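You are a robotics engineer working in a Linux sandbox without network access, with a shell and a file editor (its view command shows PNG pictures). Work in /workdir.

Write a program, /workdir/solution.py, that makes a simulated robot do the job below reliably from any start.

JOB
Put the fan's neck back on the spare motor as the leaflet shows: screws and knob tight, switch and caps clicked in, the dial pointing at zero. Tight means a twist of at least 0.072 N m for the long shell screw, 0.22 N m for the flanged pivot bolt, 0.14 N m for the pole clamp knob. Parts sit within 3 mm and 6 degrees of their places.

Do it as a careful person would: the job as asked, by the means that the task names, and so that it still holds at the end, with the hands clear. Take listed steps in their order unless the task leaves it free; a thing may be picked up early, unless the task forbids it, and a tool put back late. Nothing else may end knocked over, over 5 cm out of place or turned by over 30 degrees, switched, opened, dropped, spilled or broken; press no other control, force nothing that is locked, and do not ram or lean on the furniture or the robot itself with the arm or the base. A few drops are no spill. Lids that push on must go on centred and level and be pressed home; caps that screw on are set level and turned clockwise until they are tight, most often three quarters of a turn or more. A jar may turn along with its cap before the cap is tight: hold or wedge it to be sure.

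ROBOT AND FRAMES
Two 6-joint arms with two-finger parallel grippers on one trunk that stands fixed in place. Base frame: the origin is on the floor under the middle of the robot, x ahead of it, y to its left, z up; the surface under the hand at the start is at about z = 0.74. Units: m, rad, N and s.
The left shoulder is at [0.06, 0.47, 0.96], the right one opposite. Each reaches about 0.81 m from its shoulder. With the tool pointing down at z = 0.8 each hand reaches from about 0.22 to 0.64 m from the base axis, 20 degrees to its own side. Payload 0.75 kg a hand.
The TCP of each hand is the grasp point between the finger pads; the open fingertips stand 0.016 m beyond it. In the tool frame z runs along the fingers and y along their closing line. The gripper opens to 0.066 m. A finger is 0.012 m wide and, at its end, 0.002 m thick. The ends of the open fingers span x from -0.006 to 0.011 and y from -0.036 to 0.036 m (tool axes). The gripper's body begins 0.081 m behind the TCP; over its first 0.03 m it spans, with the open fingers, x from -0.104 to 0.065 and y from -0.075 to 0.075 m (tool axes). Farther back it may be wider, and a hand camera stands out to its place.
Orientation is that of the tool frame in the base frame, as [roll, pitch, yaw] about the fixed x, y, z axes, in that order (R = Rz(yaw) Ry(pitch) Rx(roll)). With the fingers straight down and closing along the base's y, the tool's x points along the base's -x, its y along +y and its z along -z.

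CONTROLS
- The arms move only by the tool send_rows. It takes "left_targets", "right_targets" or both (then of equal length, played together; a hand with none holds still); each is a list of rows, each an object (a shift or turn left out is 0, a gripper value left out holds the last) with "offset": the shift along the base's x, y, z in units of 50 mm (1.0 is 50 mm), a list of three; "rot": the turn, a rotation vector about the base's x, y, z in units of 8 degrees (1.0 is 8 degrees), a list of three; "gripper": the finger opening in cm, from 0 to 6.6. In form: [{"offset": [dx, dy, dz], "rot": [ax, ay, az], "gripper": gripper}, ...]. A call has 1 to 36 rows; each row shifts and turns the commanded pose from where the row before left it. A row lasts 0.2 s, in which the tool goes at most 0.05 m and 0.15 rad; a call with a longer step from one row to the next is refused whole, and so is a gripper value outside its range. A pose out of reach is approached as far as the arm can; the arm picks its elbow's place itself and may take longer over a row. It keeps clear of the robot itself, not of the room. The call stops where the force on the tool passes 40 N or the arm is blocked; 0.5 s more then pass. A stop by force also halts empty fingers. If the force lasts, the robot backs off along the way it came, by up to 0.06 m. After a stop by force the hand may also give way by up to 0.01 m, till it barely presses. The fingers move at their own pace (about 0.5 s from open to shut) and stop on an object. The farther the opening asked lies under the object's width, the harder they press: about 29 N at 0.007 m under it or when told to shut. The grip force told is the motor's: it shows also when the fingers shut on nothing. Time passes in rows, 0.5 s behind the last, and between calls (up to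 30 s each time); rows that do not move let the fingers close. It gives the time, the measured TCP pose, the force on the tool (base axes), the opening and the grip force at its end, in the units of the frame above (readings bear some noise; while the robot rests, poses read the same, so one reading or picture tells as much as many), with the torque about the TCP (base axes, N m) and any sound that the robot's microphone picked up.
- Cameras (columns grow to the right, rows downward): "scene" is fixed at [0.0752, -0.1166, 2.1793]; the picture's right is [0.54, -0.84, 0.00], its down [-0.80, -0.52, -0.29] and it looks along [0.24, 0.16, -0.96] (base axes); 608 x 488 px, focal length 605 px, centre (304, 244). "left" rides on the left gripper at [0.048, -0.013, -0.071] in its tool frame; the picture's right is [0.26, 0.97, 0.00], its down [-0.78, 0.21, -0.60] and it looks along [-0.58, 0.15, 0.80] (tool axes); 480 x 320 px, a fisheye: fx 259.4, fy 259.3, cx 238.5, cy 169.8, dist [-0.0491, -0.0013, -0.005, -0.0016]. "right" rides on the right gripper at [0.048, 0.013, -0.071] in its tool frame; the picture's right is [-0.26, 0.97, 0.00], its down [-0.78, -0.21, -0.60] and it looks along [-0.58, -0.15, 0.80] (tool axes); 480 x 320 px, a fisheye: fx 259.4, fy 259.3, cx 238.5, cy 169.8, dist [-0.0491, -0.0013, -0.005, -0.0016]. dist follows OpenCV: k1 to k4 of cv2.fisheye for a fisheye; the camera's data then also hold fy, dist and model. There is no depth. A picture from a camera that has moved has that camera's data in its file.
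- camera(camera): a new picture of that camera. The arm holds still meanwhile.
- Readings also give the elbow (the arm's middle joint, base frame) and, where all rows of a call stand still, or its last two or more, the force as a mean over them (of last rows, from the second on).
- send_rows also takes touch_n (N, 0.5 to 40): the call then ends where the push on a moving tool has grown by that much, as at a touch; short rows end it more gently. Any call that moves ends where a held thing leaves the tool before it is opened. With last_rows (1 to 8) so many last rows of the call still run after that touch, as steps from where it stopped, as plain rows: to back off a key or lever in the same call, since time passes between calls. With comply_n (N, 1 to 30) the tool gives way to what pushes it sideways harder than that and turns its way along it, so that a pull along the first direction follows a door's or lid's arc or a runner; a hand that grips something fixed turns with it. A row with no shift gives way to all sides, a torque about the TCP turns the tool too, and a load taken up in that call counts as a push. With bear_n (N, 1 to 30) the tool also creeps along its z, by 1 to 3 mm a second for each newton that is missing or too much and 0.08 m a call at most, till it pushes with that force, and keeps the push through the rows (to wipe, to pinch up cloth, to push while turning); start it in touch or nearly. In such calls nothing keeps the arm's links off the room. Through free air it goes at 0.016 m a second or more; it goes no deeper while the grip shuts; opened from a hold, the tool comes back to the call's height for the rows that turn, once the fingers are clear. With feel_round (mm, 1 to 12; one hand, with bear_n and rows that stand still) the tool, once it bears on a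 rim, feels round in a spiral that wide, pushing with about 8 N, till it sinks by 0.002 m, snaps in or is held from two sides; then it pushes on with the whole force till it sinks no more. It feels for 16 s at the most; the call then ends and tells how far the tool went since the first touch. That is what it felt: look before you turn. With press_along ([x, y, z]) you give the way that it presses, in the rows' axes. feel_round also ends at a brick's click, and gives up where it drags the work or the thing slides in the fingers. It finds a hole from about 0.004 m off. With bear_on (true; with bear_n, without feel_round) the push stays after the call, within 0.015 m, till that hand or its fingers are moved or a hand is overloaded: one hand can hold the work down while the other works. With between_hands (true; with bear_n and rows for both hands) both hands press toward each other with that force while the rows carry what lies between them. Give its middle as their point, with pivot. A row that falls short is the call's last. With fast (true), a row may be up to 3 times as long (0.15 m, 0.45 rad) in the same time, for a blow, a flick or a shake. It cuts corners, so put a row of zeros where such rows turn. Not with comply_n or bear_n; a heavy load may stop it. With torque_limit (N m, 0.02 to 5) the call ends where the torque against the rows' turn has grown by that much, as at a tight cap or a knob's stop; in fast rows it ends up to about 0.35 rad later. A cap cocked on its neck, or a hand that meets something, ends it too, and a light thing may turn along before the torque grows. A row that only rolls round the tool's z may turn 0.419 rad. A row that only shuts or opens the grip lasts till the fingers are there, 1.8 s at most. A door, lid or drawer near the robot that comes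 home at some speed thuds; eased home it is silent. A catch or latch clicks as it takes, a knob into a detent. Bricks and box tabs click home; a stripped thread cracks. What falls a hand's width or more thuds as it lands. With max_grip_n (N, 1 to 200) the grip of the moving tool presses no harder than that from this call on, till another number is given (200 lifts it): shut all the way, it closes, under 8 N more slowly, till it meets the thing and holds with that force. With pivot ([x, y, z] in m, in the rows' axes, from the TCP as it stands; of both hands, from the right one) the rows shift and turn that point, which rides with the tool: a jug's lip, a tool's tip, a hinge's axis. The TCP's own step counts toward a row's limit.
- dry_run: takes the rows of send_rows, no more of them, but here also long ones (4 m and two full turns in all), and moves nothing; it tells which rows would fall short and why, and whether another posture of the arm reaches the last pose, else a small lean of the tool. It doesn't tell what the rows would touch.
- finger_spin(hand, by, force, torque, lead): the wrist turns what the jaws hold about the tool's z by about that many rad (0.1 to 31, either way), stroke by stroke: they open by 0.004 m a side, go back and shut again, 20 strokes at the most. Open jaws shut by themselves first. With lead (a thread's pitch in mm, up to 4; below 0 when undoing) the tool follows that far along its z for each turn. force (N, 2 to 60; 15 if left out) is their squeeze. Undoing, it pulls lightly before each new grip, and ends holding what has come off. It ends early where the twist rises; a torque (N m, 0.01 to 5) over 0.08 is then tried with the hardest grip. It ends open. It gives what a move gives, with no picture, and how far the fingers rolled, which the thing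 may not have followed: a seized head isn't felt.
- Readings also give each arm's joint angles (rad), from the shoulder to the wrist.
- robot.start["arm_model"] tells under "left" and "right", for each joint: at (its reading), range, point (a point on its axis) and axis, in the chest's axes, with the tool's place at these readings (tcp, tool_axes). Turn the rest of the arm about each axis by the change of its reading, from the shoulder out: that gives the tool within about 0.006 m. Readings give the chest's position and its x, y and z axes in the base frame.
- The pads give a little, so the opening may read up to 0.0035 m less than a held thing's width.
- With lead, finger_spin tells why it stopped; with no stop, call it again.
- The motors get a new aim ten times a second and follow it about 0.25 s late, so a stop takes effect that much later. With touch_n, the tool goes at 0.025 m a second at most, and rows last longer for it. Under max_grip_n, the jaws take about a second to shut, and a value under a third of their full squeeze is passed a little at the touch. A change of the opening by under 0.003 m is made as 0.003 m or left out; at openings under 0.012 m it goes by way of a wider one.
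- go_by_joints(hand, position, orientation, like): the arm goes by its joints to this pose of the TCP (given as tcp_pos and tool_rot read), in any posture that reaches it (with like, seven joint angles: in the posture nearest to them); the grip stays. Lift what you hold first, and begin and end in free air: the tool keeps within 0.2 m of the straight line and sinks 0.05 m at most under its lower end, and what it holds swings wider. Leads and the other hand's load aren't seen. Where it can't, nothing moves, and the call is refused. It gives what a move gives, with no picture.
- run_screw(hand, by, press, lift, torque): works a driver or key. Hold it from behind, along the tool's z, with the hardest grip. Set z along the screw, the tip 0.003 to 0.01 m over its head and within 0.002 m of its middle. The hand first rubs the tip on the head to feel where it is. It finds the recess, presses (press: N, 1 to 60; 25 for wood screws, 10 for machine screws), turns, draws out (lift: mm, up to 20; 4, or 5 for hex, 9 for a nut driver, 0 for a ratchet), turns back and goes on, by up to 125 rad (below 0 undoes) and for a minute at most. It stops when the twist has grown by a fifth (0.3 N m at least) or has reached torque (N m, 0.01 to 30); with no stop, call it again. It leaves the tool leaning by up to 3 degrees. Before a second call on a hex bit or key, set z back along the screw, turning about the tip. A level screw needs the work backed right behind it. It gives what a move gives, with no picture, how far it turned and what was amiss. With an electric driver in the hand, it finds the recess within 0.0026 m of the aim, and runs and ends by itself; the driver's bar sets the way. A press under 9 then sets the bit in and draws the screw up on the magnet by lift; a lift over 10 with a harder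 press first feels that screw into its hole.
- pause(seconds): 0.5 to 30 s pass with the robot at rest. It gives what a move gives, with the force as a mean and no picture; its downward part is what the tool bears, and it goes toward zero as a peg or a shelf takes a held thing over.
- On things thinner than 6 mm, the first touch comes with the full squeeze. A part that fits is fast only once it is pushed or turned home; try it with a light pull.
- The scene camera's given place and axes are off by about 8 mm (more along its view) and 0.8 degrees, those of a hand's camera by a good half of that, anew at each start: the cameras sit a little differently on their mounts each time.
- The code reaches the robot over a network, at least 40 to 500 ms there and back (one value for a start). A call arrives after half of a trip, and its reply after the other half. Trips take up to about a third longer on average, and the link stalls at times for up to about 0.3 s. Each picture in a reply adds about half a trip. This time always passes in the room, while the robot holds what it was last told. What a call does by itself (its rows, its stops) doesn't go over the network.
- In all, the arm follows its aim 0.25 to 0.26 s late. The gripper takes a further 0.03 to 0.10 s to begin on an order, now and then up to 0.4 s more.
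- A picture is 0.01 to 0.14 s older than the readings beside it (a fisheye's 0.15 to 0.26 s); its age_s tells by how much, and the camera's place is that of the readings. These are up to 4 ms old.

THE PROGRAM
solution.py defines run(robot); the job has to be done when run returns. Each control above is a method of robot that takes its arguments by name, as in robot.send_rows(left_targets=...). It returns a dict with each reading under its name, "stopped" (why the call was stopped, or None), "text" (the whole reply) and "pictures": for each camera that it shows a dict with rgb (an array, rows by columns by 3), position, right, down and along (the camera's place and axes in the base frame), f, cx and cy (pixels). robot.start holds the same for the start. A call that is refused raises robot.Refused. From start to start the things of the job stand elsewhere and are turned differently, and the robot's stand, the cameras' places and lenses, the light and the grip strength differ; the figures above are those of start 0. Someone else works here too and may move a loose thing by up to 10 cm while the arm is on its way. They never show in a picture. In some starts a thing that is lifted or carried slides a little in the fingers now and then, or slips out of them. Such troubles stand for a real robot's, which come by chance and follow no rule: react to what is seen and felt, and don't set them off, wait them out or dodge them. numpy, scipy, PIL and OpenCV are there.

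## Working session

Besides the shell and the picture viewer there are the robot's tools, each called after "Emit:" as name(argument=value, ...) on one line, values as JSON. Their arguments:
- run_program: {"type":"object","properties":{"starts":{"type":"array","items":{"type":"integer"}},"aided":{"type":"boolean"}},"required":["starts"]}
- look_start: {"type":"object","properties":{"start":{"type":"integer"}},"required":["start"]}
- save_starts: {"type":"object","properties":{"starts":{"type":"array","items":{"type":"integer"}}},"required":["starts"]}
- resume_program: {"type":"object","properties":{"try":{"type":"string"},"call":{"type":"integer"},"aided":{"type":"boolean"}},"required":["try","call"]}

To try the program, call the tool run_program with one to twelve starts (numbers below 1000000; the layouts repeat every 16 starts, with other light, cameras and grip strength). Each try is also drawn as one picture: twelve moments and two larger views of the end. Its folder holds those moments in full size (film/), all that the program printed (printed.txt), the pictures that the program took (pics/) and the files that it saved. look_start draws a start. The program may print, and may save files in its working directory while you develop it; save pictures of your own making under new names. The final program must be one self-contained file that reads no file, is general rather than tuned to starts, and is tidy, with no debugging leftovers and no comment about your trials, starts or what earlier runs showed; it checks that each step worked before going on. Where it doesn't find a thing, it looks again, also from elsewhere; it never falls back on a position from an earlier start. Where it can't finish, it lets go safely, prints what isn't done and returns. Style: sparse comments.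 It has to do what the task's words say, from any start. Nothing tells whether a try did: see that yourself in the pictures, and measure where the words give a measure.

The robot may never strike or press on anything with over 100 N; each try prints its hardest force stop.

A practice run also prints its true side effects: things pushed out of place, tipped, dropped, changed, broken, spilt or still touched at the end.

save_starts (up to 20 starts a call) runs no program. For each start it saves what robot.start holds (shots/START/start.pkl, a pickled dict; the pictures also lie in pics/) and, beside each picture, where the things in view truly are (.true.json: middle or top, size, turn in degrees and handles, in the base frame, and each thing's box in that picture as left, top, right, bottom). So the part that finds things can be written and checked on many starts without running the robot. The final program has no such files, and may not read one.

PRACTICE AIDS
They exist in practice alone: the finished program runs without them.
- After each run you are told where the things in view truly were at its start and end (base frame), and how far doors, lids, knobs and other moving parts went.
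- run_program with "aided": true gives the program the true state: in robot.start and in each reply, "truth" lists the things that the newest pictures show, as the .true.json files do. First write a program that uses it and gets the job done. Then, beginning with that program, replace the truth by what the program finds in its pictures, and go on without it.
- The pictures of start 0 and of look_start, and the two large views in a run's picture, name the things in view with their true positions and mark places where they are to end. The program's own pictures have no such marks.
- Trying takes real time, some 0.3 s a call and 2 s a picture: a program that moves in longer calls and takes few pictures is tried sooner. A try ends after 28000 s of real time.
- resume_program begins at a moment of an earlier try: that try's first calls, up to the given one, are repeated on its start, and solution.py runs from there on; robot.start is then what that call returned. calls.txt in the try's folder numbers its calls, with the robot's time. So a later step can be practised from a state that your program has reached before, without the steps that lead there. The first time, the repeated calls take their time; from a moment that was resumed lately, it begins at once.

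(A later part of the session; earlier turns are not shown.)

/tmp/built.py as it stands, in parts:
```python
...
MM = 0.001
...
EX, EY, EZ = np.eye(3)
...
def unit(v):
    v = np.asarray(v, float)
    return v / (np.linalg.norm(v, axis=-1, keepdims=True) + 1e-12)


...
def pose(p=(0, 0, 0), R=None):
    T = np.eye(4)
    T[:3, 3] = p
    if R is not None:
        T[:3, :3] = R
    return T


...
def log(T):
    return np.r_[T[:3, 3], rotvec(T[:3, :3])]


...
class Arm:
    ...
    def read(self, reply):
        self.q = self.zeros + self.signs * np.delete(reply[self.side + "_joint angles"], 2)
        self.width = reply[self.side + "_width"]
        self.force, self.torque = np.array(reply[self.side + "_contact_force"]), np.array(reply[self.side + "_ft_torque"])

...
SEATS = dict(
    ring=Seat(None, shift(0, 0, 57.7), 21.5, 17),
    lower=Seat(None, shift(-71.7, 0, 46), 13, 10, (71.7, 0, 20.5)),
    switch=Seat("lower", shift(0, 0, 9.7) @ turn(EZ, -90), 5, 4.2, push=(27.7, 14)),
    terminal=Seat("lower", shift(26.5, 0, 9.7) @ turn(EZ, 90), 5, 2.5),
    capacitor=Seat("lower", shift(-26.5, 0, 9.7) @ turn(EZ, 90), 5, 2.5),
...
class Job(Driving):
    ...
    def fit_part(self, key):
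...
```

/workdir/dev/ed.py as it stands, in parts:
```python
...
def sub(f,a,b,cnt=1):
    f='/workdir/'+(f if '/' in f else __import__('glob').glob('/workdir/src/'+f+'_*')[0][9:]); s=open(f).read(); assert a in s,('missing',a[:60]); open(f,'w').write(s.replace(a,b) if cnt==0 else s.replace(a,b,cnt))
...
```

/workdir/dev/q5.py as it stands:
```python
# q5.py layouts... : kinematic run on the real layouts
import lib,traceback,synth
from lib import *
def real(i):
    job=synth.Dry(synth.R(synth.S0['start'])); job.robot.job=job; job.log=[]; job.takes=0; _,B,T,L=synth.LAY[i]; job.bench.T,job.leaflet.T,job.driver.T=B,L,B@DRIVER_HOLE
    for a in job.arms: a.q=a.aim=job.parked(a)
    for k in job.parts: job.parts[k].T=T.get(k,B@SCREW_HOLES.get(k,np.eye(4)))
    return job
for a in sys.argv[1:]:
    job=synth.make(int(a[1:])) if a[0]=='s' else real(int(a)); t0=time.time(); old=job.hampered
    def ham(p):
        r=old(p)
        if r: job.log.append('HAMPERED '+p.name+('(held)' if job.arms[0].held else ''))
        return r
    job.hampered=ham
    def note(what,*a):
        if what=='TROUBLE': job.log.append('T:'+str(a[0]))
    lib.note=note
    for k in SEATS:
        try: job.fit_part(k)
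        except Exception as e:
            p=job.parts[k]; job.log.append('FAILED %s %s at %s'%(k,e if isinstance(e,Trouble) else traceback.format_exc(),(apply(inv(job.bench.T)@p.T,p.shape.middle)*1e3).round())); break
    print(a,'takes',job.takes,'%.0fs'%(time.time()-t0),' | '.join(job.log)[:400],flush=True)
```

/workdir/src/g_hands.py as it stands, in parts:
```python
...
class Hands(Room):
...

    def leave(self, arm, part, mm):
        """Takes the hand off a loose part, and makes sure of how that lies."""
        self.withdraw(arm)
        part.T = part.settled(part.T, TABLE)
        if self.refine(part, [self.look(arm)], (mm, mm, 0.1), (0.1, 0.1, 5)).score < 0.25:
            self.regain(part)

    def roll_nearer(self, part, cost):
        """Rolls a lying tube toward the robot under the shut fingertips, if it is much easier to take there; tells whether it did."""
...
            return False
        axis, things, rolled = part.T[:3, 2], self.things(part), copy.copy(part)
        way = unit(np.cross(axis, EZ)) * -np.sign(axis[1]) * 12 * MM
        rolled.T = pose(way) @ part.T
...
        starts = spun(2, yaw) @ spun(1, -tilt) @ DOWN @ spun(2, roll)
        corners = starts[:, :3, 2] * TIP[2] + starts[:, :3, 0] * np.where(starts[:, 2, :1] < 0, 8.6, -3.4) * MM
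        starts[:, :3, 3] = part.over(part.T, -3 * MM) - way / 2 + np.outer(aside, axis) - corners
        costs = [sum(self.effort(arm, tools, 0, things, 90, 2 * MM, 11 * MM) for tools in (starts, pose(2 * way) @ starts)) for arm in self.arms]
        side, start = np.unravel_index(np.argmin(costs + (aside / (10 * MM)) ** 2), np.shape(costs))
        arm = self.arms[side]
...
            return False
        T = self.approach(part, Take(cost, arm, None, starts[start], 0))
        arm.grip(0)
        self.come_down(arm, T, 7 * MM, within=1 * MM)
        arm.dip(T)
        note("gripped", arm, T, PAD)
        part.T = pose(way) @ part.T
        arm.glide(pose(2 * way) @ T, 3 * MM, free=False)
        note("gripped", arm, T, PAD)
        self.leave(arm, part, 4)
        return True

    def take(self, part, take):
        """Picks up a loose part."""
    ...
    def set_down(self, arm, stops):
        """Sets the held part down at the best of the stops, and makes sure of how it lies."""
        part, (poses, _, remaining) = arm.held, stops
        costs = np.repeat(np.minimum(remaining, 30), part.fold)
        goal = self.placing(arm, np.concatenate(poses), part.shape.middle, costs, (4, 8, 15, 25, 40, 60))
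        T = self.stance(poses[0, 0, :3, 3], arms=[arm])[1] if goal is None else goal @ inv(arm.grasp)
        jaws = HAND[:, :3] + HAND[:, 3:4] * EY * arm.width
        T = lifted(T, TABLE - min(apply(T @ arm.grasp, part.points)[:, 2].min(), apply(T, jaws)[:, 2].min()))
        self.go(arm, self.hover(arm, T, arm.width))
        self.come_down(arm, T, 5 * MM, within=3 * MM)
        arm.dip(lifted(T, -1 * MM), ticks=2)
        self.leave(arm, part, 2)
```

```bash
cd /workdir/dev; export OMP_NUM_THREADS=1 OPENBLAS_NUM_THREADS=1 PYTHONPATH=.:$PYTHONPATH
sed -n '/class Dry/,/^def make/p' synth.py | cut -c1-220
cat > q22.py <<'EOF'
import lib,traceback,synth
from lib import *
exec(open('q5.py').read().split('for a in sys.argv')[0].split('from lib import *')[1])
class Rolled(Exception): pass
for a in sys.argv[1:]:
    job=real(int(a)); t0=time.time(); old=job.roll_nearer; costs=[]
    def approach(part,take): raise Rolled
    job.approach=approach
    def roll(part,cost):
        if cost>5: costs.append('%s %.1f'%(part.name.split()[-1],cost))
        try: return old(part,cost)
        except Rolled:
            part.T=pose(unit(np.cross(part.T[:3,2],EZ))*-np.sign(part.T[1,2])*11*MM)@part.T; costs.append('ROLL'); return True
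    job.roll_nearer=roll
    def note(what,*a):
        if what=='TROUBLE': job.log.append('T:'+str(a[0]))
    lib.note=note
    for k in SEATS:
        try: job.fit_part(k)
        except Exception as e: costs.append('FAILED %s %s'%(k,e if isinstance(e,Trouble) else traceback.format_exc())); break
    print(a,'takes',job.takes,'%.0fs'%(time.time()-t0),costs,[l for l in job.log if l.startswith('T:')],flush=True)
EOF
(timeout 550 python q22.py 0 1 2 3 4 5 6 7 > /tmp/o1 2>&1 & timeout 550 python q22.py 8 9 10 11 12 13 14 15 > /tmp/o2 2>&1; wait); cat /tmp/o1 /tmp/o2
```

```text
class Dry(Job):
    W=.02
    def look(s,arm): return None
    def refine(s,*a,**k): return F
    def check_grasp(s,*a): pass
    def check_seat(s,*a): return []
    def seated(s,*a): return True
    def press(s,arm,*a): arm.clicked=True
    def twirl(s,key): return True
    def drive(s,key): s.W=.027; s.wield_driver(); return True
    def clasp(s,*a): s.W=.027; super().clasp(*a)
    def regain(s,part): s.log.append('regain')
    def take(s,part,t):
        s.W=part.widths[t.grip]; spare=s.clearance(t.arm,t.arm.joints(t.tool[None]),t.opening,s.things(part))[0]*1e3
        if t.cost>6 or spare<-1: s.log.append('%s:c%.0f sp%.0f b%.1f'%(part.name.split()[-1],t.cost,spare,part.bite(t.tool[None],part.widths[[t.grip]])[0]*1e3))
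        s.takes+=1; super().take(part,t)
def make(seed):
0 takes 1 2s ['FAILED ring Traceback (most recent call last):\n  File "/workdir/dev/q22.py", line 19, in <module>\n    try: job.fit_part(k)\n         ~~~~~~~~~~~~^^^\n  File "/tmp/built.py", line 2764, in fit_part\n    self.persist(key, self.mount)\n    ~~~~~~~~~~~~^^^^^^^^^^^^^^^^^\n  File "/tmp/built.py", line 2748, in persist\n    if step(key):\n       ~~~~^^^^^\n  File "/tmp/built.py", line 2759, in mount\n    return self.advance(key) and (not SEATS[key].thread or self.twirl(key))\n           ~~~~~~~~~~~~^^^^^\n  File "/tmp/built.py", line 2611, in advance\n    self.take(part, take)\n    ~~~~~~~~~^^^^^^^^^^^^\n  File "/workdir/dev/synth.py", line 30, in take\n    s.takes+=1; super().take(part,t)\n                ~~~~~~~~~~~~^^^^^^^^\n  File "/tmp/built.py", line 1708, in take\n    arm, width, T = take.arm, part.widths[take.grip], self.approach(part, take)\n                                                      ~~~~~~~~~~~~~^^^^^^^^^^^^\n  File "/workdir/dev/q22.py", line 7, in approach\n    def approach(part,take): raise Rolled\n                             ^^^^^^^^^^^^\nRolled\n'] []
1 takes 1 2s ['FAILED ring Traceback (most recent call last):\n  File "/workdir/dev/q22.py", line 19, in <module>\n    try: job.fit_part(k)\n         ~~~~~~~~~~~~^^^\n  File "/tmp/built.py", line 2764, in fit_part\n    self.persist(key, self.mount)\n    ~~~~~~~~~~~~^^^^^^^^^^^^^^^^^\n  File "/tmp/built.py", line 2748, in persist\n    if step(key):\n       ~~~~^^^^^\n  File "/tmp/built.py", line 2759, in mount\n    return self.advance(key) and (not SEATS[key].thread or self.twirl(key))\n           ~~~~~~~~~~~~^^^^^\n  File "/tmp/built.py", line 2611, in advance\n    self.take(part, take)\n    ~~~~~~~~~^^^^^^^^^^^^\n  File "/workdir/dev/synth.py",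 line 30, in take\n    s.takes+=1; super().take(part,t)\n                ~~~~~~~~~~~~^^^^^^^^\n  File "/tmp/built.py", line 1708, in take\n    arm, width, T = take.arm, part.widths[take.grip], self.approach(part, take)\n                                                      ~~~~~~~~~~~~~^^^^^^^^^^^^\n  File "/workdir/dev/q22.py", line 7, in approach\n    def approach(part,take): raise Rolled\n                             ^^^^^^^^^^^^\nRolled\n'] []
2 takes 1 0s ['FAILED ring Traceback (most recent call last):\n  File "/workdir/dev/q22.py", line 19, in <module>\n    try: job.fit_part(k)\n         ~~~~~~~~~~~~^^^\n  File "/tmp/built.py", line 2764, in fit_part\n    self.persist(key, self.mount)\n    ~~~~~~~~~~~~^^^^^^^^^^^^^^^^^\n  File "/tmp/built.py", line 2748, in persist\n    if step(key):\n       ~~~~^^^^^\n  File "/tmp/built.py", line 2759, in mount\n    return self.advance(key) and (not SEATS[key].thread or self.twirl(key))\n           ~~~~~~~~~~~~^^^^^\n  File "/tmp/built.py", line 2611, in advance\n    self.take(part, take)\n    ~~~~~~~~~^^^^^^^^^^^^\n  File "/workdir/dev/synth.py", line 30, in take\n    s.takes+=1; super().take(part,t)\n                ~~~~~~~~~~~~^^^^^^^^\n  File "/tmp/built.py", line 1708, in take\n    arm, width, T = take.arm, part.widths[take.grip], self.approach(part, take)\n                                                      ~~~~~~~~~~~~~^^^^^^^^^^^^\n  File "/workdir/dev/q22.py", line 7, in approach\n    def approach(part,take): raise Rolled\n                             ^^^^^^^^^^^^\nRolled\n'] []
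3 takes 1 2s ['FAILED ring Traceback (most recent call last):\n  File "/workdir/dev/q22.py", line 19, in <module>\n    try: job.fit_part(k)\n         ~~~~~~~~~~~~^^^\n  File "/tmp/built.py", line 2764, in fit_part\n    self.persist(key, self.mount)\n    ~~~~~~~~~~~~^^^^^^^^^^^^^^^^^\n  File "/tmp/built.py", line 2748, in persist\n    if step(key):\n       ~~~~^^^^^\n  File "/tmp/built.py", line 2759, in mount\n    return self.advance(key) and (not SEATS[key].thread or self.twirl(key))\n           ~~~~~~~~~~~~^^^^^\n  File "/tmp/built.py", line 2611, in advance\n    self.take(part, take)\n    ~~~~~~~~~^^^^^^^^^^^^\n  File "/workdir/dev/synth.py", line 30, in take\n    s.takes+=1; super().take(part,t)\n                ~~~~~~~~~~~~^^^^^^^^\n  File "/tmp/built.py", line 1708, in take\n    arm, width, T = take.arm, part.widths[take.grip], self.approach(part, take)\n                                                      ~~~~~~~~~~~~~^^^^^^^^^^^^\n  File "/workdir/dev/q22.py", line 7, in approach\n    def approach(part,take): raise Rolled\n                             ^^^^^^^^^^^^\nRolled\n'] []
4 takes 1 2s ['FAILED ring Traceback (most recent call last):\n  File "/workdir/dev/q22.py", line 19, in <module>\n    try: job.fit_part(k)\n         ~~~~~~~~~~~~^^^\n  File "/tmp/built.py", line 2764, in fit_part\n    self.persist(key, self.mount)\n    ~~~~~~~~~~~~^^^^^^^^^^^^^^^^^\n  File "/tmp/built.py", line 2748, in persist\n    if step(key):\n       ~~~~^^^^^\n  File "/tmp/built.py", line 2759, in mount\n    return self.advance(key) and (not SEATS[key].thread or self.twirl(key))\n           ~~~~~~~~~~~~^^^^^\n  File "/tmp/built.py", line 2611, in advance\n    self.take(part, take)\n    ~~~~~~~~~^^^^^^^^^^^^\n  File "/workdir/dev/synth.py", line 30, in take\n    s.takes+=1; super().take(part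,t)\n                ~~~~~~~~~~~~^^^^^^^^\n  File "/tmp/built.py", line 1708, in take\n    arm, width, T = take.arm, part.widths[take.grip], self.approach(part, take)\n                                                      ~~~~~~~~~~~~~^^^^^^^^^^^^\n  File "/workdir/dev/q22.py", line 7, in approach\n    def approach(part,take): raise Rolled\n                             ^^^^^^^^^^^^\nRolled\n'] []
5 takes 1 0s ['FAILED ring Traceback (most recent call last):\n  File "/workdir/dev/q22.py", line 19, in <module>\n    try: job.fit_part(k)\n         ~~~~~~~~~~~~^^^\n  File "/tmp/built.py", line 2764, in fit_part\n    self.persist(key, self.mount)\n    ~~~~~~~~~~~~^^^^^^^^^^^^^^^^^\n  File "/tmp/built.py", line 2748, in persist\n    if step(key):\n       ~~~~^^^^^\n  File "/tmp/built.py", line 2759, in mount\n    return self.advance(key) and (not SEATS[key].thread or self.twirl(key))\n           ~~~~~~~~~~~~^^^^^\n  File "/tmp/built.py", line 2611, in advance\n    self.take(part, take)\n    ~~~~~~~~~^^^^^^^^^^^^\n  File "/workdir/dev/synth.py", line 30, in take\n    s.takes+=1; super().take(part,t)\n                ~~~~~~~~~~~~^^^^^^^^\n  File "/tmp/built.py", line 1708, in take\n    arm, width, T = take.arm, part.widths[take.grip], self.approach(part, take)\n                                                      ~~~~~~~~~~~~~^^^^^^^^^^^^\n  File "/workdir/dev/q22.py", line 7, in approach\n    def approach(part,take): raise Rolled\n                             ^^^^^^^^^^^^\nRolled\n'] []
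6 takes 1 1s ['FAILED ring Traceback (most recent call last):\n  File "/workdir/dev/q22.py", line 19, in <module>\n    try: job.fit_part(k)\n         ~~~~~~~~~~~~^^^\n  File "/tmp/built.py", line 2764, in fit_part\n    self.persist(key, self.mount)\n    ~~~~~~~~~~~~^^^^^^^^^^^^^^^^^\n  File "/tmp/built.py", line 2748, in persist\n    if step(key):\n       ~~~~^^^^^\n  File "/tmp/built.py", line 2759, in mount\n    return self.advance(key) and (not SEATS[key].thread or self.twirl(key))\n           ~~~~~~~~~~~~^^^^^\n  File "/tmp/built.py", line 2611, in advance\n    self.take(part, take)\n    ~~~~~~~~~^^^^^^^^^^^^\n  File "/workdir/dev/synth.py", line 30, in take\n    s.takes+=1; super().take(part,t)\n                ~~~~~~~~~~~~^^^^^^^^\n  File "/tmp/built.py", line 1708, in take\n    arm, width, T = take.arm, part.widths[take.grip], self.approach(part, take)\n                                                      ~~~~~~~~~~~~~^^^^^^^^^^^^\n  File "/workdir/dev/q22.py", line 7, in approach\n    def approach(part,take): raise Rolled\n                             ^^^^^^^^^^^^\nRolled\n'] []
7 takes 1 0s ['FAILED ring Traceback (most recent call last):\n  File "/workdir/dev/q22.py", line 19, in <module>\n    try: job.fit_part(k)\n         ~~~~~~~~~~~~^^^\n  File "/tmp/built.py", line 2764, in fit_part\n    self.persist(key, self.mount)\n    ~~~~~~~~~~~~^^^^^^^^^^^^^^^^^\n  File "/tmp/built.py", line 2748, in persist\n    if step(key):\n       ~~~~^^^^^\n  File "/tmp/built.py", line 2759, in mount\n    return self.advance(key) and (not SEATS[key].thread or self.twirl(key))\n           ~~~~~~~~~~~~^^^^^\n  File "/tmp/built.py", line 2611, in advance\n    self.take(part, take)\n    ~~~~~~~~~^^^^^^^^^^^^\n  File "/workdir/dev/synth.py", line 30, in take\n    s.takes+=1; super().take(part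,t)\n                ~~~~~~~~~~~~^^^^^^^^\n  File "/tmp/built.py", line 1708, in take\n    arm, width, T = take.arm, part.widths[take.grip], self.approach(part, take)\n                                                      ~~~~~~~~~~~~~^^^^^^^^^^^^\n  File "/workdir/dev/q22.py", line 7, in approach\n    def approach(part,take): raise Rolled\n                             ^^^^^^^^^^^^\nRolled\n'] []
8 takes 1 4s ['FAILED ring Traceback (most recent call last):\n  File "/workdir/dev/q22.py", line 19, in <module>\n    try: job.fit_part(k)\n         ~~~~~~~~~~~~^^^\n  File "/tmp/built.py", line 2764, in fit_part\n    self.persist(key, self.mount)\n    ~~~~~~~~~~~~^^^^^^^^^^^^^^^^^\n  File "/tmp/built.py", line 2748, in persist\n    if step(key):\n       ~~~~^^^^^\n  File "/tmp/built.py", line 2759, in mount\n    return self.advance(key) and (not SEATS[key].thread or self.twirl(key))\n           ~~~~~~~~~~~~^^^^^\n  File "/tmp/built.py", line 2611, in advance\n    self.take(part, take)\n    ~~~~~~~~~^^^^^^^^^^^^\n  File "/workdir/dev/synth.py", line 30, in take\n    s.takes+=1; super().take(part,t)\n                ~~~~~~~~~~~~^^^^^^^^\n  File "/tmp/built.py", line 1708, in take\n    arm, width, T = take.arm, part.widths[take.grip], self.approach(part, take)\n                                                      ~~~~~~~~~~~~~^^^^^^^^^^^^\n  File "/workdir/dev/q22.py", line 7, in approach\n    def approach(part,take): raise Rolled\n                             ^^^^^^^^^^^^\nRolled\n'] []
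9 takes 1 3s ['FAILED ring Traceback (most recent call last):\n  File "/workdir/dev/q22.py", line 19, in <module>\n    try: job.fit_part(k)\n         ~~~~~~~~~~~~^^^\n  File "/tmp/built.py", line 2764, in fit_part\n    self.persist(key, self.mount)\n    ~~~~~~~~~~~~^^^^^^^^^^^^^^^^^\n  File "/tmp/built.py", line 2748, in persist\n    if step(key):\n       ~~~~^^^^^\n  File "/tmp/built.py", line 2759, in mount\n    return self.advance(key) and (not SEATS[key].thread or self.twirl(key))\n           ~~~~~~~~~~~~^^^^^\n  File "/tmp/built.py", line 2611, in advance\n    self.take(part, take)\n    ~~~~~~~~~^^^^^^^^^^^^\n  File "/workdir/dev/synth.py", line 30, in take\n    s.takes+=1; super().take(part,t)\n                ~~~~~~~~~~~~^^^^^^^^\n  File "/tmp/built.py", line 1708, in take\n    arm, width, T = take.arm, part.widths[take.grip], self.approach(part, take)\n                                                      ~~~~~~~~~~~~~^^^^^^^^^^^^\n  File "/workdir/dev/q22.py", line 7, in approach\n    def approach(part,take): raise Rolled\n                             ^^^^^^^^^^^^\nRolled\n'] []
10 takes 1 3s ['FAILED ring Traceback (most recent call last):\n  File "/workdir/dev/q22.py", line 19, in <module>\n    try: job.fit_part(k)\n         ~~~~~~~~~~~~^^^\n  File "/tmp/built.py", line 2764, in fit_part\n    self.persist(key, self.mount)\n    ~~~~~~~~~~~~^^^^^^^^^^^^^^^^^\n  File "/tmp/built.py", line 2748, in persist\n    if step(key):\n       ~~~~^^^^^\n  File "/tmp/built.py", line 2759, in mount\n    return self.advance(key) and (not SEATS[key].thread or self.twirl(key))\n           ~~~~~~~~~~~~^^^^^\n  File "/tmp/built.py", line 2611, in advance\n    self.take(part, take)\n    ~~~~~~~~~^^^^^^^^^^^^\n  File "/workdir/dev/synth.py", line 30, in take\n    s.takes+=1; super().take(part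,t)\n                ~~~~~~~~~~~~^^^^^^^^\n  File "/tmp/built.py", line 1708, in take\n    arm, width, T = take.arm, part.widths[take.grip], self.approach(part, take)\n                                                      ~~~~~~~~~~~~~^^^^^^^^^^^^\n  File "/workdir/dev/q22.py", line 7, in approach\n    def approach(part,take): raise Rolled\n                             ^^^^^^^^^^^^\nRolled\n'] []
11 takes 1 2s ['FAILED ring Traceback (most recent call last):\n  File "/workdir/dev/q22.py", line 19, in <module>\n    try: job.fit_part(k)\n         ~~~~~~~~~~~~^^^\n  File "/tmp/built.py", line 2764, in fit_part\n    self.persist(key, self.mount)\n    ~~~~~~~~~~~~^^^^^^^^^^^^^^^^^\n  File "/tmp/built.py", line 2748, in persist\n    if step(key):\n       ~~~~^^^^^\n  File "/tmp/built.py", line 2759, in mount\n    return self.advance(key) and (not SEATS[key].thread or self.twirl(key))\n           ~~~~~~~~~~~~^^^^^\n  File "/tmp/built.py", line 2611, in advance\n    self.take(part, take)\n    ~~~~~~~~~^^^^^^^^^^^^\n  File "/workdir/dev/synth.py", line 30, in take\n    s.takes+=1; super().take(part,t)\n                ~~~~~~~~~~~~^^^^^^^^\n  File "/tmp/built.py", line 1708, in take\n    arm, width, T = take.arm, part.widths[take.grip], self.approach(part, take)\n                                                      ~~~~~~~~~~~~~^^^^^^^^^^^^\n  File "/workdir/dev/q22.py", line 7, in approach\n    def approach(part,take): raise Rolled\n                             ^^^^^^^^^^^^\nRolled\n'] []
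12 takes 1 0s ['FAILED ring Traceback (most recent call last):\n  File "/workdir/dev/q22.py", line 19, in <module>\n    try: job.fit_part(k)\n         ~~~~~~~~~~~~^^^\n  File "/tmp/built.py", line 2764, in fit_part\n    self.persist(key, self.mount)\n    ~~~~~~~~~~~~^^^^^^^^^^^^^^^^^\n  File "/tmp/built.py", line 2748, in persist\n    if step(key):\n       ~~~~^^^^^\n  File "/tmp/built.py", line 2759, in mount\n    return self.advance(key) and (not SEATS[key].thread or self.twirl(key))\n           ~~~~~~~~~~~~^^^^^\n  File "/tmp/built.py", line 2611, in advance\n    self.take(part, take)\n    ~~~~~~~~~^^^^^^^^^^^^\n  File "/workdir/dev/synth.py", line 30, in take\n    s.takes+=1; super().take(part,t)\n                ~~~~~~~~~~~~^^^^^^^^\n  File "/tmp/built.py", line 1708, in take\n    arm, width, T = take.arm, part.widths[take.grip], self.approach(part, take)\n                                                      ~~~~~~~~~~~~~^^^^^^^^^^^^\n  File "/workdir/dev/q22.py", line 7, in approach\n    def approach(part,take): raise Rolled\n                             ^^^^^^^^^^^^\nRolled\n'] []
13 takes 1 2s ['FAILED ring Traceback (most recent call last):\n  File "/workdir/dev/q22.py", line 19, in <module>\n    try: job.fit_part(k)\n         ~~~~~~~~~~~~^^^\n  File "/tmp/built.py", line 2764, in fit_part\n    self.persist(key, self.mount)\n    ~~~~~~~~~~~~^^^^^^^^^^^^^^^^^\n  File "/tmp/built.py", line 2748, in persist\n    if step(key):\n       ~~~~^^^^^\n  File "/tmp/built.py", line 2759, in mount\n    return self.advance(key) and (not SEATS[key].thread or self.twirl(key))\n           ~~~~~~~~~~~~^^^^^\n  File "/tmp/built.py", line 2611, in advance\n    self.take(part, take)\n    ~~~~~~~~~^^^^^^^^^^^^\n  File "/workdir/dev/synth.py", line 30, in take\n    s.takes+=1; super().take(part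,t)\n                ~~~~~~~~~~~~^^^^^^^^\n  File "/tmp/built.py", line 1708, in take\n    arm, width, T = take.arm, part.widths[take.grip], self.approach(part, take)\n                                                      ~~~~~~~~~~~~~^^^^^^^^^^^^\n  File "/workdir/dev/q22.py", line 7, in approach\n    def approach(part,take): raise Rolled\n                             ^^^^^^^^^^^^\nRolled\n'] []
14 takes 1 1s ['FAILED ring Traceback (most recent call last):\n  File "/workdir/dev/q22.py", line 19, in <module>\n    try: job.fit_part(k)\n         ~~~~~~~~~~~~^^^\n  File "/tmp/built.py", line 2764, in fit_part\n    self.persist(key, self.mount)\n    ~~~~~~~~~~~~^^^^^^^^^^^^^^^^^\n  File "/tmp/built.py", line 2748, in persist\n    if step(key):\n       ~~~~^^^^^\n  File "/tmp/built.py", line 2759, in mount\n    return self.advance(key) and (not SEATS[key].thread or self.twirl(key))\n           ~~~~~~~~~~~~^^^^^\n  File "/tmp/built.py", line 2611, in advance\n    self.take(part, take)\n    ~~~~~~~~~^^^^^^^^^^^^\n  File "/workdir/dev/synth.py", line 30, in take\n    s.takes+=1; super().take(part,t)\n                ~~~~~~~~~~~~^^^^^^^^\n  File "/tmp/built.py", line 1708, in take\n    arm, width, T = take.arm, part.widths[take.grip], self.approach(part, take)\n                                                      ~~~~~~~~~~~~~^^^^^^^^^^^^\n  File "/workdir/dev/q22.py", line 7, in approach\n    def approach(part,take): raise Rolled\n                             ^^^^^^^^^^^^\nRolled\n'] []
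15 takes 1 2s ['FAILED ring Traceback (most recent call last):\n  File "/workdir/dev/q22.py", line 19, in <module>\n    try: job.fit_part(k)\n         ~~~~~~~~~~~~^^^\n  File "/tmp/built.py", line 2764, in fit_part\n    self.persist(key, self.mount)\n    ~~~~~~~~~~~~^^^^^^^^^^^^^^^^^\n  File "/tmp/built.py", line 2748, in persist\n    if step(key):\n       ~~~~^^^^^\n  File "/tmp/built.py", line 2759, in mount\n    return self.advance(key) and (not SEATS[key].thread or self.twirl(key))\n           ~~~~~~~~~~~~^^^^^\n  File "/tmp/built.py", line 2611, in advance\n    self.take(part, take)\n    ~~~~~~~~~^^^^^^^^^^^^\n  File "/workdir/dev/synth.py", line 30, in take\n    s.takes+=1; super().take(part,t)\n                ~~~~~~~~~~~~^^^^^^^^\n  File "/tmp/built.py", line 1708, in take\n    arm, width, T = take.arm, part.widths[take.grip], self.approach(part, take)\n                                                      ~~~~~~~~~~~~~^^^^^^^^^^^^\n  File "/workdir/dev/q22.py", line 7, in approach\n    def approach(part,take): raise Rolled\n                             ^^^^^^^^^^^^\nRolled\n'] []
```

```bash
cd /workdir/dev; export OMP_NUM_THREADS=1 OPENBLAS_NUM_THREADS=1 PYTHONPATH=.:$PYTHONPATH
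python - <<'EOF'
s=open('q22.py').read()
s=s.replace("    def approach(part,take): raise Rolled\n","    def approach(part,take,old=job.approach):\n        if take.grip is None: raise Rolled\n        return old(part,take)\n").replace("traceback.format_exc()))","traceback.format_exc()[-150:]))")
open('q22.py','w').write(s)
EOF
(timeout 550 python q22.py 0 1 2 3 4 5 6 7 > /tmp/o1 2>&1 & timeout 550 python q22.py 8 9 10 11 12 13 14 15 > /tmp/o2 2>&1; wait); cat /tmp/o1 /tmp/o2 | cut -c1-260
```

```text
0 takes 22 69s [] []
1 takes 19 64s [] []
2 takes 19 77s [] []
3 takes 19 75s ['bolt 8.7'] []
4 takes 17 61s [] []
5 takes 22 65s ['bolt 6.7'] []
6 takes 21 64s [] []
8 takes 21 61s [] []
9 takes 20 61s [] []
10 takes 24 83s [] []
11 takes 21 57s [] []
12 takes 21 134s ['sleeve 12.0', 'ROLL', 'sleeve 7.3', 'ROLL', 'sleeve 6.1'] []
13 takes 19 61s [] []
14 takes 22 76s [] []
```

```bash
cd /workdir/dev; export OMP_NUM_THREADS=1 OPENBLAS_NUM_THREADS=1 PYTHONPATH=.:$PYTHONPATH
(timeout 400 python q22.py 7 > /tmp/o1 2>&1 & timeout 400 python q22.py 15 > /tmp/o2 2>&1; wait); cat /tmp/o1 /tmp/o2 | cut -c1-260
for s in 620 220 1036 1052 1116; do echo == $s; sed -n '/STEP take/,$p' ../runs/060_start$s/log.txt | grep -A3 -E "TRUE rake1" | grep refine | cut -c1-140; done; grep -n "def regain" -A32 ../src/h_search.py
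```

```text
7 takes 22 68s [] []
15 takes 18 74s [] []
== 620
146 278s refine pole sleeve n 194 score 0.61 moved 3.1,1.0,-0.0 0.0,0.0,-0.0 est-true -0.8,-0.9,-0.1 tilt 90/22 yaw -80/-171.0
166 311s refine pole sleeve n 191 score 0.64 moved -2.1,-0.2,-0.0 0.0,0.0,-0.3 est-true 1.5,0.6,-0.1 tilt 90/74 yaw -80/-171.0
== 220
136 307s refine pole sleeve n 96 score 0.77 moved -1.0,0.6,-0.0 0.0,0.0,0.6 est-true 0.5,1.3,-0.1 tilt 90/45 yaw -81/-171.0
== 1036
158 304s refine pole sleeve n 47 score 0.86 moved -1.3,0.7,-0.0 0.0,0.0,0.8 est-true -2.0,1.2,-0.1 tilt 90/45 yaw -81/-171.0
== 1052
136 280s refine pole sleeve n 184 score 0.49 moved -1.0,-1.3,-0.0 0.0,0.0,0.4 est-true -0.2,-0.3,-0.1 tilt 90/45 yaw -80/-171.0
== 1116
135 255s refine pole sleeve n 158 score 0.70 moved 13.8,0.7,0.0 -0.0,-0.0,-1.1 est-true 1.5,-0.9,-0.1 tilt 90/4 yaw 100/-171.0
154 282s refine pole sleeve n 244 score 0.17 moved -13.1,-2.3,-0.0 0.0,0.0,4.6 est-true 2.7,-0.5,-0.1 tilt 90/90 yaw -78/9.0
377:    def regain(self, part):
378-        """Finds a part that has been moved or dropped, and checks on its loose neighbours."""
379-        middle = apply(self.seat_of("lower") if part.T is None else part.T, part.shape.middle)
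380-        for size, count in ((0.14, 3), (0.3, 6), (1.2, 14)):
381-            low, high, _ = self.patch(middle, size)
382-            before = {p: p.T for p in (part, *self.parts.values())
383-                      if p is part or p.T is not None and not p.fitted and np.all((p.T[:2, 3] > low + 0.03) & (p.T[:2, 3] < high - 0.03))}
384-            for p in before:
385-                p.T = None
386-            found = self.seek(middle, size, count, strayed=part)
387-            for p, T in before.items():
388-                p.T = T if p.T is None else p.facing(p.T, AS_FOUND if T is None else T)
389-            if found:
390-                return
391-        raise Trouble(f"the {part.name} can't be found")
392-
393-    def survey(self):
394-        """Calibrates both arms on the cradle and finds all parts."""
395-        for arm in self.arms:
396-            arm.jump(self.parked(arm))
397-        pictures = self.calibrate(self.arms[0], 1) + self.calibrate(self.arms[1], -1)
398-        self.leaflet.T = self.bench.T @ shift(140, 340)
399-        self.seek(apply(self.bench.T, [-0.08, -0.15, 0]), 0.75, 14, pictures)
400-        for part in self.parts.values():
401-            if part.T is None:
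402-                with contextlib.suppress(Trouble):
403-                    self.regain(part)
404-
405-    def calibrate(self, arm, side):
406-        known = self.bench.T
407-        for aside in (0, -0.05, 0.05):
408-            pictures = []
409-            for x, y, yaw, lean in HIGH_VIEWS:
```

```bash
cd /workdir/dev; export OMP_NUM_THREADS=1 OPENBLAS_NUM_THREADS=1 PYTHONPATH=.:$PYTHONPATH
cat > /tmp/e.py <<'EOF'
from ed import *
sub('g','def leave(self, arm, part, mm):','def leave(self, arm, part, mm, least):')
sub('g','(mm, mm, 0.1), (0.1, 0.1, 5)).score < 0.25:','(mm, mm, 0.1), (0.1, 0.1, 5)).score < least:')
sub('g','self.leave(arm, part, 4)','self.leave(arm, part, 4, 0.38)')
sub('g','self.leave(arm, part, 2)','self.leave(arm, part, 2, 0.25)')
EOF
python /tmp/e.py; sed -n '/def roll_nearer/,/return True/p' ../src/g_hands.py; python mk.py final; python unused.py ../solution.py; awk 'length>150' ../solution.py; wc ../solution.py; timeout 500 python smoke.py 2>&1 | tail -8 | cut -c1-200; rm -rf ../src_061; cp -r ../src ../src_061
```

```text
    def roll_nearer(self, part, cost):
        """Rolls a lying tube toward the robot under the shut fingertips, if it is much easier to take there; tells whether it did."""
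        if part is not self.parts["sleeve"] or abs(part.T[2, 2]) > 0.1 or cost < 6.5:
            return False
        axis, things, rolled = part.T[:3, 2], self.things(part), copy.copy(part)
        way = unit(np.cross(axis, EZ)) * -np.sign(axis[1]) * 12 * MM
        rolled.T = pose(way) @ part.T
        aside, yaw, tilt, roll = self.random.uniform((-12 * MM, -1, 0.3, -np.pi), (12 * MM, 1, 1.1, np.pi), (30000, 4)).T
        starts = spun(2, yaw) @ spun(1, -tilt) @ DOWN @ spun(2, roll)
        corners = starts[:, :3, 2] * TIP[2] + starts[:, :3, 0] * np.where(starts[:, 2, :1] < 0, 8.6, -3.4) * MM
        starts[:, :3, 3] = part.over(part.T, -3 * MM) - way / 2 + np.outer(aside, axis) - corners
        costs = [sum(self.effort(arm, tools, 0, things, 90, 2 * MM, 11 * MM) for tools in (starts, pose(2 * way) @ starts)) for arm in self.arms]
        side, start = np.unravel_index(np.argmin(costs + (aside / (10 * MM)) ** 2), np.shape(costs))
        arm = self.arms[side]
        if np.isinf(costs[side][start]) or arm.held is not None or self.snatch(rolled, things).cost >= cost - 0.7:
            return False
        T = self.approach(part, Take(cost, arm, None, starts[start], 0))
        arm.grip(0)
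        self.come_down(arm, T, 7 * MM, within=1 * MM)
        arm.dip(T)
        note("gripped", arm, T, PAD)
        part.T = pose(way) @ part.T
        arm.glide(pose(2 * way) @ T, 3 * MM, free=False)
        note("gripped", arm, T, PAD)
        self.leave(arm, part, 4, 0.38)
        return True
local edges {'eye'}
unused __add__
attrs set()
never passed visible apart
never passed settle tries
never passed trim within
never passed showing count
never passed viewpoints count
never passed move_aside obstacles
2753 lines; longest 148
  2753  18542 145116 ../solution.py
True 141
True 70
Trouble the right shell screw doesn't get tight 276
True 25
False 21
Trouble the pivot bolt doesn't get tight 509
None 27
Trouble the clamp knob doesn't get tight 365
```

Emit:
run_program(starts=[636,652,608,609,612,614,616])

```text
start 636: the program ran to its end; ended at 2212 s after 1605 calls; force stops 0; side effects: none; picture: runs/061_start636/film.png
truly, at the start (base frame, m): toothed tilt ring middle [0.296, -0.024, 0.744], turned 44.0 degrees; lower neck shell middle [0.415, 0.333, 0.757], turned -118.0 degrees; black capacitor middle [0.49, -0.031, 0.755], turned -98.0 degrees; orange terminal block middle [0.303, 0.2, 0.752], turned 54.0 degrees; black pole sleeve middle [0.628, 0.032, 0.756], turned -171.0 degrees; upper neck shell middle [0.361, 0.579, 0.758], turned -83.0 degrees; red fibre washer middle [0.38, -0.013, 0.742], turned -93.0 degrees; rotary speed switch middle [0.498, 0.118, 0.754], turned 153.0 degrees; long shell screw middle [0.555, 0.008, 0.766], turned -90.0 degrees; long shell screw middle [0.555, -0.02, 0.766], turned -90.0 degrees; flanged pivot bolt middle [0.321, 0.035, 0.749], turned -100.0 degrees; grey pivot cap middle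 [0.442, -0.158, 0.747], turned -40.0 degrees; pointer dial middle [0.404, -0.072, 0.751], turned -119.0 degrees; rubber cord bush middle [0.403, -0.266, 0.749], turned -106.0 degrees; pole clamp knob middle [0.638, -0.11, 0.753], turned -64.0 degrees; yellow cross screwdriver middle [0.519, -0.175, 0.848], turned 83.0 degrees
truly, at the end (base frame, m): toothed tilt ring middle [0.511, 0.18, 0.802], turned 104.0 degrees; lower neck shell middle [0.429, 0.181, 0.803], turned -91.0 degrees; black pole sleeve middle [0.365, 0.182, 0.816], turned 89.0 degrees; upper neck shell middle [0.408, 0.18, 0.834], turned -91.0 degrees; long shell screw middle [0.438, 0.216, 0.827], turned -127.0 degrees; grey pivot cap middle [0.51, 0.18, 0.823], turned 51.0 degrees; pointer dial middle [0.438, 0.181, 0.858], turned -90.0 degrees; rubber cord bush middle [0.466, 0.18, 0.856], turned -47.0 degrees; pole clamp knob middle [0.357, 0.181, 0.85], turned -16.0 degrees; new propeller middle [0.368, -0.566, 0.757], turned -40.0 degrees; black guard pin middle [0.392, -0.76, 0.876], turned -90.0 degrees; yellow cross screwdriver middle [0.519, -0.176, 0.848], turned 80.0 degrees; leaflet middle [0.656, 0.563, 0.873], turned -88.0 degrees; cracked propeller middle [0.459, -0.879, 0.874], turned -70.0 degrees
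The neck is on the motor.

start 652: the program ran to its end; ended at 2345 s after 1676 calls; force stops 0; side effects: none; picture: runs/061_start652/film.png
truly, at the start (base frame, m): toothed tilt ring middle [0.296, -0.024, 0.744], turned 44.0 degrees; lower neck shell middle [0.415, 0.333, 0.757], turned -118.0 degrees; black capacitor middle [0.49, -0.031, 0.755], turned -98.0 degrees; orange terminal block middle [0.303, 0.2, 0.752], turned 54.0 degrees; black pole sleeve middle [0.628, 0.032, 0.756], turned -171.0 degrees; upper neck shell middle [0.361, 0.579, 0.758], turned -83.0 degrees; red fibre washer middle [0.38, -0.013, 0.742], turned -93.0 degrees; rotary speed switch middle [0.498, 0.118, 0.754], turned 153.0 degrees; flanged pivot bolt middle [0.321, 0.035, 0.749], turned -100.0 degrees; grey pivot cap middle [0.442, -0.158, 0.747], turned -40.0 degrees; pointer dial middle [0.404, -0.072, 0.751], turned -119.0 degrees; rubber cord bush middle [0.403, -0.266, 0.749], turned -106.0 degrees; pole clamp knob middle [0.638, -0.11, 0.753], turned -64.0 degrees; yellow cross screwdriver middle [0.519, -0.175, 0.848], turned 83.0 degrees
truly, at the end (base frame, m): toothed tilt ring middle [0.51, 0.18, 0.802], turned 104.0 degrees; lower neck shell middle [0.429, 0.181, 0.803], turned -91.0 degrees; upper neck shell middle [0.408, 0.182, 0.834], turned -91.0 degrees; long shell screw middle [0.438, 0.216, 0.827], turned -106.0 degrees; grey pivot cap middle [0.51, 0.18, 0.823], turned 43.0 degrees; pointer dial middle [0.438, 0.181, 0.858], turned -90.0 degrees; rubber cord bush middle [0.466, 0.181, 0.856], turned -42.0 degrees; pole clamp knob middle [0.357, 0.182, 0.85], turned 7.0 degrees; new propeller middle [0.368, -0.566,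 0.757], turned -40.0 degrees; black guard pin middle [0.392, -0.76, 0.876], turned -90.0 degrees; yellow cross screwdriver middle [0.52, -0.172, 0.848], turned 94.0 degrees; leaflet middle [0.656, 0.563, 0.873], turned -88.0 degrees; cracked propeller middle [0.459, -0.879, 0.874], turned -70.0 degrees
The neck is on the motor.

start 608: the program ran to its end; ended at 2419 s after 1504 calls; force stops 0; side effects: none; picture: runs/061_start608/film.png
truly, at the start (base frame, m): toothed tilt ring middle [0.457, -0.153, 0.744], turned -11.0 degrees; lower neck shell middle [0.422, 0.265, 0.757], turned -178.0 degrees; black capacitor middle [0.443, -0.033, 0.755], turned 148.0 degrees; orange terminal block middle [0.651, -0.177, 0.752], turned 129.0 degrees; black pole sleeve middle [0.282, 0.139, 0.756], turned 0.0 degrees; upper neck shell middle [0.369, 0.482, 0.758], turned 23.0 degrees; red fibre washer middle [0.305, -0.096, 0.742], turned -71.0 degrees; rotary speed switch middle [0.507, 0.049, 0.754], turned -71.0 degrees; long shell screw middle [0.555, -0.042, 0.766], turned -90.0 degrees; long shell screw middle [0.555, -0.07, 0.766], turned -90.0 degrees; flanged pivot bolt middle [0.441, 0.069, 0.747], turned 49.0 degrees; grey pivot cap middle [0.361, -0.179, 0.747], turned -90.0 degrees; pointer dial middle [0.364, -0.094, 0.751], turned -29.0 degrees; rubber cord bush middle [0.26, -0.222, 0.749], turned -77.0 degrees; pole clamp knob middle [0.555, -0.134, 0.769], turned -90.0 degrees; yellow cross screwdriver middle [0.519, -0.225, 0.848], turned 83.0 degrees
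truly, at the end (base frame, m): toothed tilt ring middle [0.51, 0.129, 0.802], turned 93.0 degrees; lower neck shell middle [0.429, 0.131, 0.803], turned -91.0 degrees; upper neck shell middle [0.408, 0.131, 0.834], turned -91.0 degrees; rotary speed switch middle [0.438, 0.131, 0.827], turned -90.0 degrees; long shell screw middle [0.438, 0.166, 0.827], turned -137.0 degrees; grey pivot cap middle [0.51, 0.13, 0.823], turned -15.0 degrees; pointer dial middle [0.438, 0.131, 0.858], turned -90.0 degrees; rubber cord bush middle [0.466, 0.13, 0.856], turned -30.0 degrees; pole clamp knob middle [0.357, 0.132, 0.85], turned -55.0 degrees; new propeller middle [0.368, -0.616, 0.757], turned -40.0 degrees; yellow cross screwdriver middle [0.52, -0.223, 0.848], turned 98.0 degrees; leaflet middle [0.703, 0.499, 0.873], turned -81.0 degrees
The neck is on the motor.

start 609: the program ran to its end; ended at 1955 s after 1477 calls; force stops 0; side effects: none; picture: runs/061_start609/film.png
truly, at the start (base frame, m): toothed tilt ring middle [0.448, -0.105, 0.744], turned -165.0 degrees; lower neck shell middle [0.401, 0.296, 0.757], turned -85.0 degrees; black capacitor middle [0.558, 0.041, 0.755], turned 132.0 degrees; orange terminal block middle [0.471, 0.212, 0.752], turned 23.0 degrees; black pole sleeve middle [0.307, 0.102, 0.756], turned -17.0 degrees; upper neck shell middle [0.347, 0.461, 0.758], turned 145.0 degrees; red fibre washer middle [0.292, -0.098, 0.742], turned -89.0 degrees; rotary speed switch middle [0.479, -0.04, 0.771], turned -48.0 degrees; flanged pivot bolt middle [0.35, -0.188, 0.747], turned -29.0 degrees; grey pivot cap middle [0.451, -0.181, 0.747], turned 91.0 degrees; pointer dial middle [0.366, -0.121, 0.751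], turned -176.0 degrees; rubber cord bush middle [0.457, 0.024, 0.749], turned -122.0 degrees; pole clamp knob middle [0.592, -0.212, 0.753], turned -6.0 degrees; yellow cross screwdriver middle [0.519, -0.225, 0.848], turned 83.0 degrees
truly, at the end (base frame, m): toothed tilt ring middle [0.51, 0.13, 0.802], turned -75.0 degrees; lower neck shell middle [0.429, 0.13, 0.803], turned -90.0 degrees; upper neck shell middle [0.409, 0.13, 0.834], turned -90.0 degrees; long shell screw middle [0.438, 0.164, 0.827], turned -127.0 degrees; grey pivot cap middle [0.51, 0.13, 0.823], turned 152.0 degrees; pointer dial middle [0.438, 0.129, 0.858], turned -90.0 degrees; rubber cord bush middle [0.467, 0.13, 0.856], turned -118.0 degrees; pole clamp knob middle [0.358, 0.13, 0.85], turned -82.0 degrees; new propeller middle [0.368, -0.616, 0.757], turned -40.0 degrees; yellow cross screwdriver middle [0.522, -0.227, 0.848], turned 101.0 degrees; black guard pin middle [0.391, -0.81, 0.876], turned -90.0 degrees; leaflet middle [0.663, 0.468, 0.873], turned -89.0 degrees
The neck is on the motor.

start 612: the program ran to its end; ended at 2294 s after 1708 calls; force stops 0; side effects: none; picture: runs/061_start612/film.png
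truly, at the start (base frame, m): toothed tilt ring middle [0.348, -0.101, 0.744], turned -146.0 degrees; lower neck shell middle [0.429, 0.473, 0.757], turned 18.0 degrees; black capacitor middle [0.302, 0.246, 0.755], turned -19.0 degrees; orange terminal block middle [0.466, -0.066, 0.752], turned -158.0 degrees; black pole sleeve middle [0.285, 0.352, 0.756], turned -16.0 degrees; upper neck shell middle [0.46, 0.652, 0.758], turned 91.0 degrees; red fibre washer middle [0.329, -0.028, 0.742], turned -75.0 degrees; rotary speed switch middle [0.483, 0.164, 0.754], turned -4.0 degrees; long shell screw middle [0.555, 0.13, 0.766], turned -90.0 degrees; flanged pivot bolt middle [0.313, 0.07, 0.747], turned -145.0 degrees; grey pivot cap middle [0.411, 0.038, 0.747], turned 62.0 degrees; pointer dial middle [0.399, 0.107, 0.751], turned -79.0 degrees; rubber cord bush middle [0.532, 0.241, 0.749], turned -175.0 degrees; pole clamp knob middle [0.507, 0.113, 0.753], turned -10.0 degrees; yellow cross screwdriver middle [0.519, -0.025, 0.848], turned 83.0 degrees; new propeller middle [0.368, -0.416, 0.757], turned -40.0 degrees
truly, at the end (base frame, m): toothed tilt ring middle [0.51, 0.329, 0.802], turned -60.0 degrees; lower neck shell middle [0.429, 0.331, 0.803], turned -91.0 degrees; black pole sleeve middle [0.362, 0.333, 0.816], turned 89.0 degrees; upper neck shell middle [0.409, 0.332, 0.834], turned -91.0 degrees; long shell screw middle [0.438, 0.366, 0.827], turned -121.0 degrees; grey pivot cap middle [0.51, 0.33, 0.823], turned 121.0 degrees; pointer dial middle [0.438, 0.331, 0.858], turned -90.0 degrees; rubber cord bush middle [0.467, 0.331, 0.856], turned -145.0 degrees; pole clamp knob middle [0.358, 0.333, 0.85], turned 3.0 degrees; black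 guard pin middle [0.391, -0.61, 0.876], turned -90.0 degrees; new propeller middle [0.368, -0.416, 0.757], turned -40.0 degrees; cracked propeller middle [0.458, -0.729, 0.874], turned -70.0 degrees; small rear guard middle [0.465, -0.72, 0.855], turned -90.0 degrees; small guard nut middle [0.455, -0.72, 0.842], turned -90.0 degrees; black guard pin middle [0.392, -0.83, 0.876], turned -90.0 degrees
Stopped: the dial sits in its place but doesn't click. Not done: dial.

start 614: the program ran to its end; ended at 2163 s after 1635 calls; force stops 0; side effects: none; picture: runs/061_start614/film.png
truly, at the start (base frame, m): toothed tilt ring middle [0.316, 0.069, 0.744], turned -115.0 degrees; lower neck shell middle [0.373, 0.45, 0.757], turned 99.0 degrees; black capacitor middle [0.268, 0.267, 0.755], turned -115.0 degrees; orange terminal block middle [0.455, -0.203, 0.752], turned 57.0 degrees; black pole sleeve middle [0.525, 0.158, 0.756], turned -43.0 degrees; upper neck shell middle [0.394, 0.613, 0.758], turned -6.0 degrees; red fibre washer middle [0.229, 0.063, 0.742], turned -56.0 degrees; rotary speed switch middle [0.416, 0.143, 0.754], turned -143.0 degrees; long shell screw middle [0.505, 0.108, 0.766], turned -90.0 degrees; grey pivot cap middle [0.362, -0.182, 0.747], turned 143.0 degrees; pointer dial middle [0.409, 0.031, 0.751], turned -112.0 degrees; rubber cord bush middle [0.297, 0.158, 0.755], turned 26.0 degrees; pole clamp knob middle [0.443, 0.028, 0.759], turned -131.0 degrees; yellow cross screwdriver middle [0.469, -0.075, 0.848], turned 83.0 degrees; new propeller middle [0.318, -0.466, 0.757], turned -40.0 degrees
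truly, at the end (base frame, m): toothed tilt ring middle [0.46, 0.281, 0.802], turned -54.0 degrees; lower neck shell middle [0.379, 0.282, 0.803], turned -91.0 degrees; black pole sleeve middle [0.315, 0.283, 0.816], turned 89.0 degrees; upper neck shell middle [0.359, 0.283, 0.834], turned -91.0 degrees; long shell screw middle [0.388, 0.317, 0.827], turned -107.0 degrees; grey pivot cap middle [0.46, 0.28, 0.823], turned -142.0 degrees; pointer dial middle [0.388, 0.282, 0.858], turned -92.0 degrees; rubber cord bush middle [0.417, 0.282, 0.856], turned 56.0 degrees; pole clamp knob middle [0.308, 0.284, 0.85], turned 45.0 degrees; black guard pin middle [0.341, -0.66, 0.876], turned -90.0 degrees; new propeller middle [0.318, -0.466, 0.757], turned -40.0 degrees; cracked propeller middle [0.408, -0.779, 0.874], turned -70.0 degrees; small rear guard middle [0.415, -0.77, 0.855], turned -90.0 degrees; small guard nut middle [0.405, -0.77, 0.842], turned -90.0 degrees; black guard pin middle [0.532, -0.77, 0.876], turned -90.0 degrees; black guard pin middle [0.342, -0.88, 0.876], turned -90.0 degrees
The neck is on the motor.

start 616: the program ran to its end; ended at 2104 s after 1466 calls; force stops 0; side effects: none; picture: runs/061_start616/film.png
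truly, at the start (base frame, m): toothed tilt ring middle [0.298, -0.193, 0.744], turned -39.0 degrees; lower neck shell middle [0.359, 0.344, 0.757], turned 55.0 degrees; black capacitor middle [0.509, 0.315, 0.755], turned -6.0 degrees; orange terminal block middle [0.44, -0.035, 0.752], turned 152.0 degrees; black pole sleeve middle [0.622, 0.04, 0.756], turned 44.0 degrees; upper neck shell middle [0.349, 0.564, 0.758], turned 127.0 degrees; red fibre washer middle [0.266, -0.04, 0.742], turned -85.0 degrees; rotary speed switch middle [0.474, 0.119, 0.754], turned 52.0 degrees; long shell screw middle [0.555, 0.058, 0.766], turned -90.0 degrees; long shell screw middle [0.555, 0.03, 0.766], turned -90.0 degrees; flanged pivot bolt middle [0.317, -0.027, 0.747], turned 148.0 degrees; grey pivot cap middle [0.38, 0.023, 0.747], turned -152.0 degrees; pointer dial middle [0.531, -0.202, 0.751], turned -5.0 degrees; rubber cord bush middle [0.308, 0.013, 0.749], turned -105.0 degrees; pole clamp knob middle [0.497, -0.057, 0.753], turned 174.0 degrees; yellow cross screwdriver middle [0.519, -0.125, 0.848], turned 83.0 degrees
truly, at the end (base frame, m): toothed tilt ring middle [0.51, 0.231, 0.802], turned 49.0 degrees; lower neck shell middle [0.43, 0.229, 0.803], turned -90.0 degrees; black pole sleeve middle [0.365, 0.229, 0.816], turned -90.0 degrees; upper neck shell middle [0.409, 0.229, 0.834], turned -90.0 degrees; long shell screw middle [0.438, 0.264, 0.827], turned -93.0 degrees; grey pivot cap middle [0.51, 0.23, 0.823], turned -92.0 degrees; pointer dial middle [0.438, 0.229, 0.858], turned -90.0 degrees; rubber cord bush middle [0.467, 0.229, 0.856], turned -83.0 degrees; pole clamp knob middle [0.358, 0.229, 0.85], turned 142.0 degrees; new propeller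 middle [0.368, -0.516, 0.757], turned -40.0 degrees; black guard pin middle [0.391, -0.71, 0.876], turned -90.0 degrees; cracked propeller middle [0.458, -0.829, 0.874], turned -70.0 degrees; small rear guard middle [0.465, -0.82, 0.855], turned -90.0 degrees; small guard nut middle [0.455, -0.82, 0.842], turned -90.0 degrees; yellow cross screwdriver middle [0.519, -0.126, 0.848], turned 86.0 degrees; leaflet middle [0.674, 0.61, 0.873], turned -96.0 degrees
The neck is on the motor.
```

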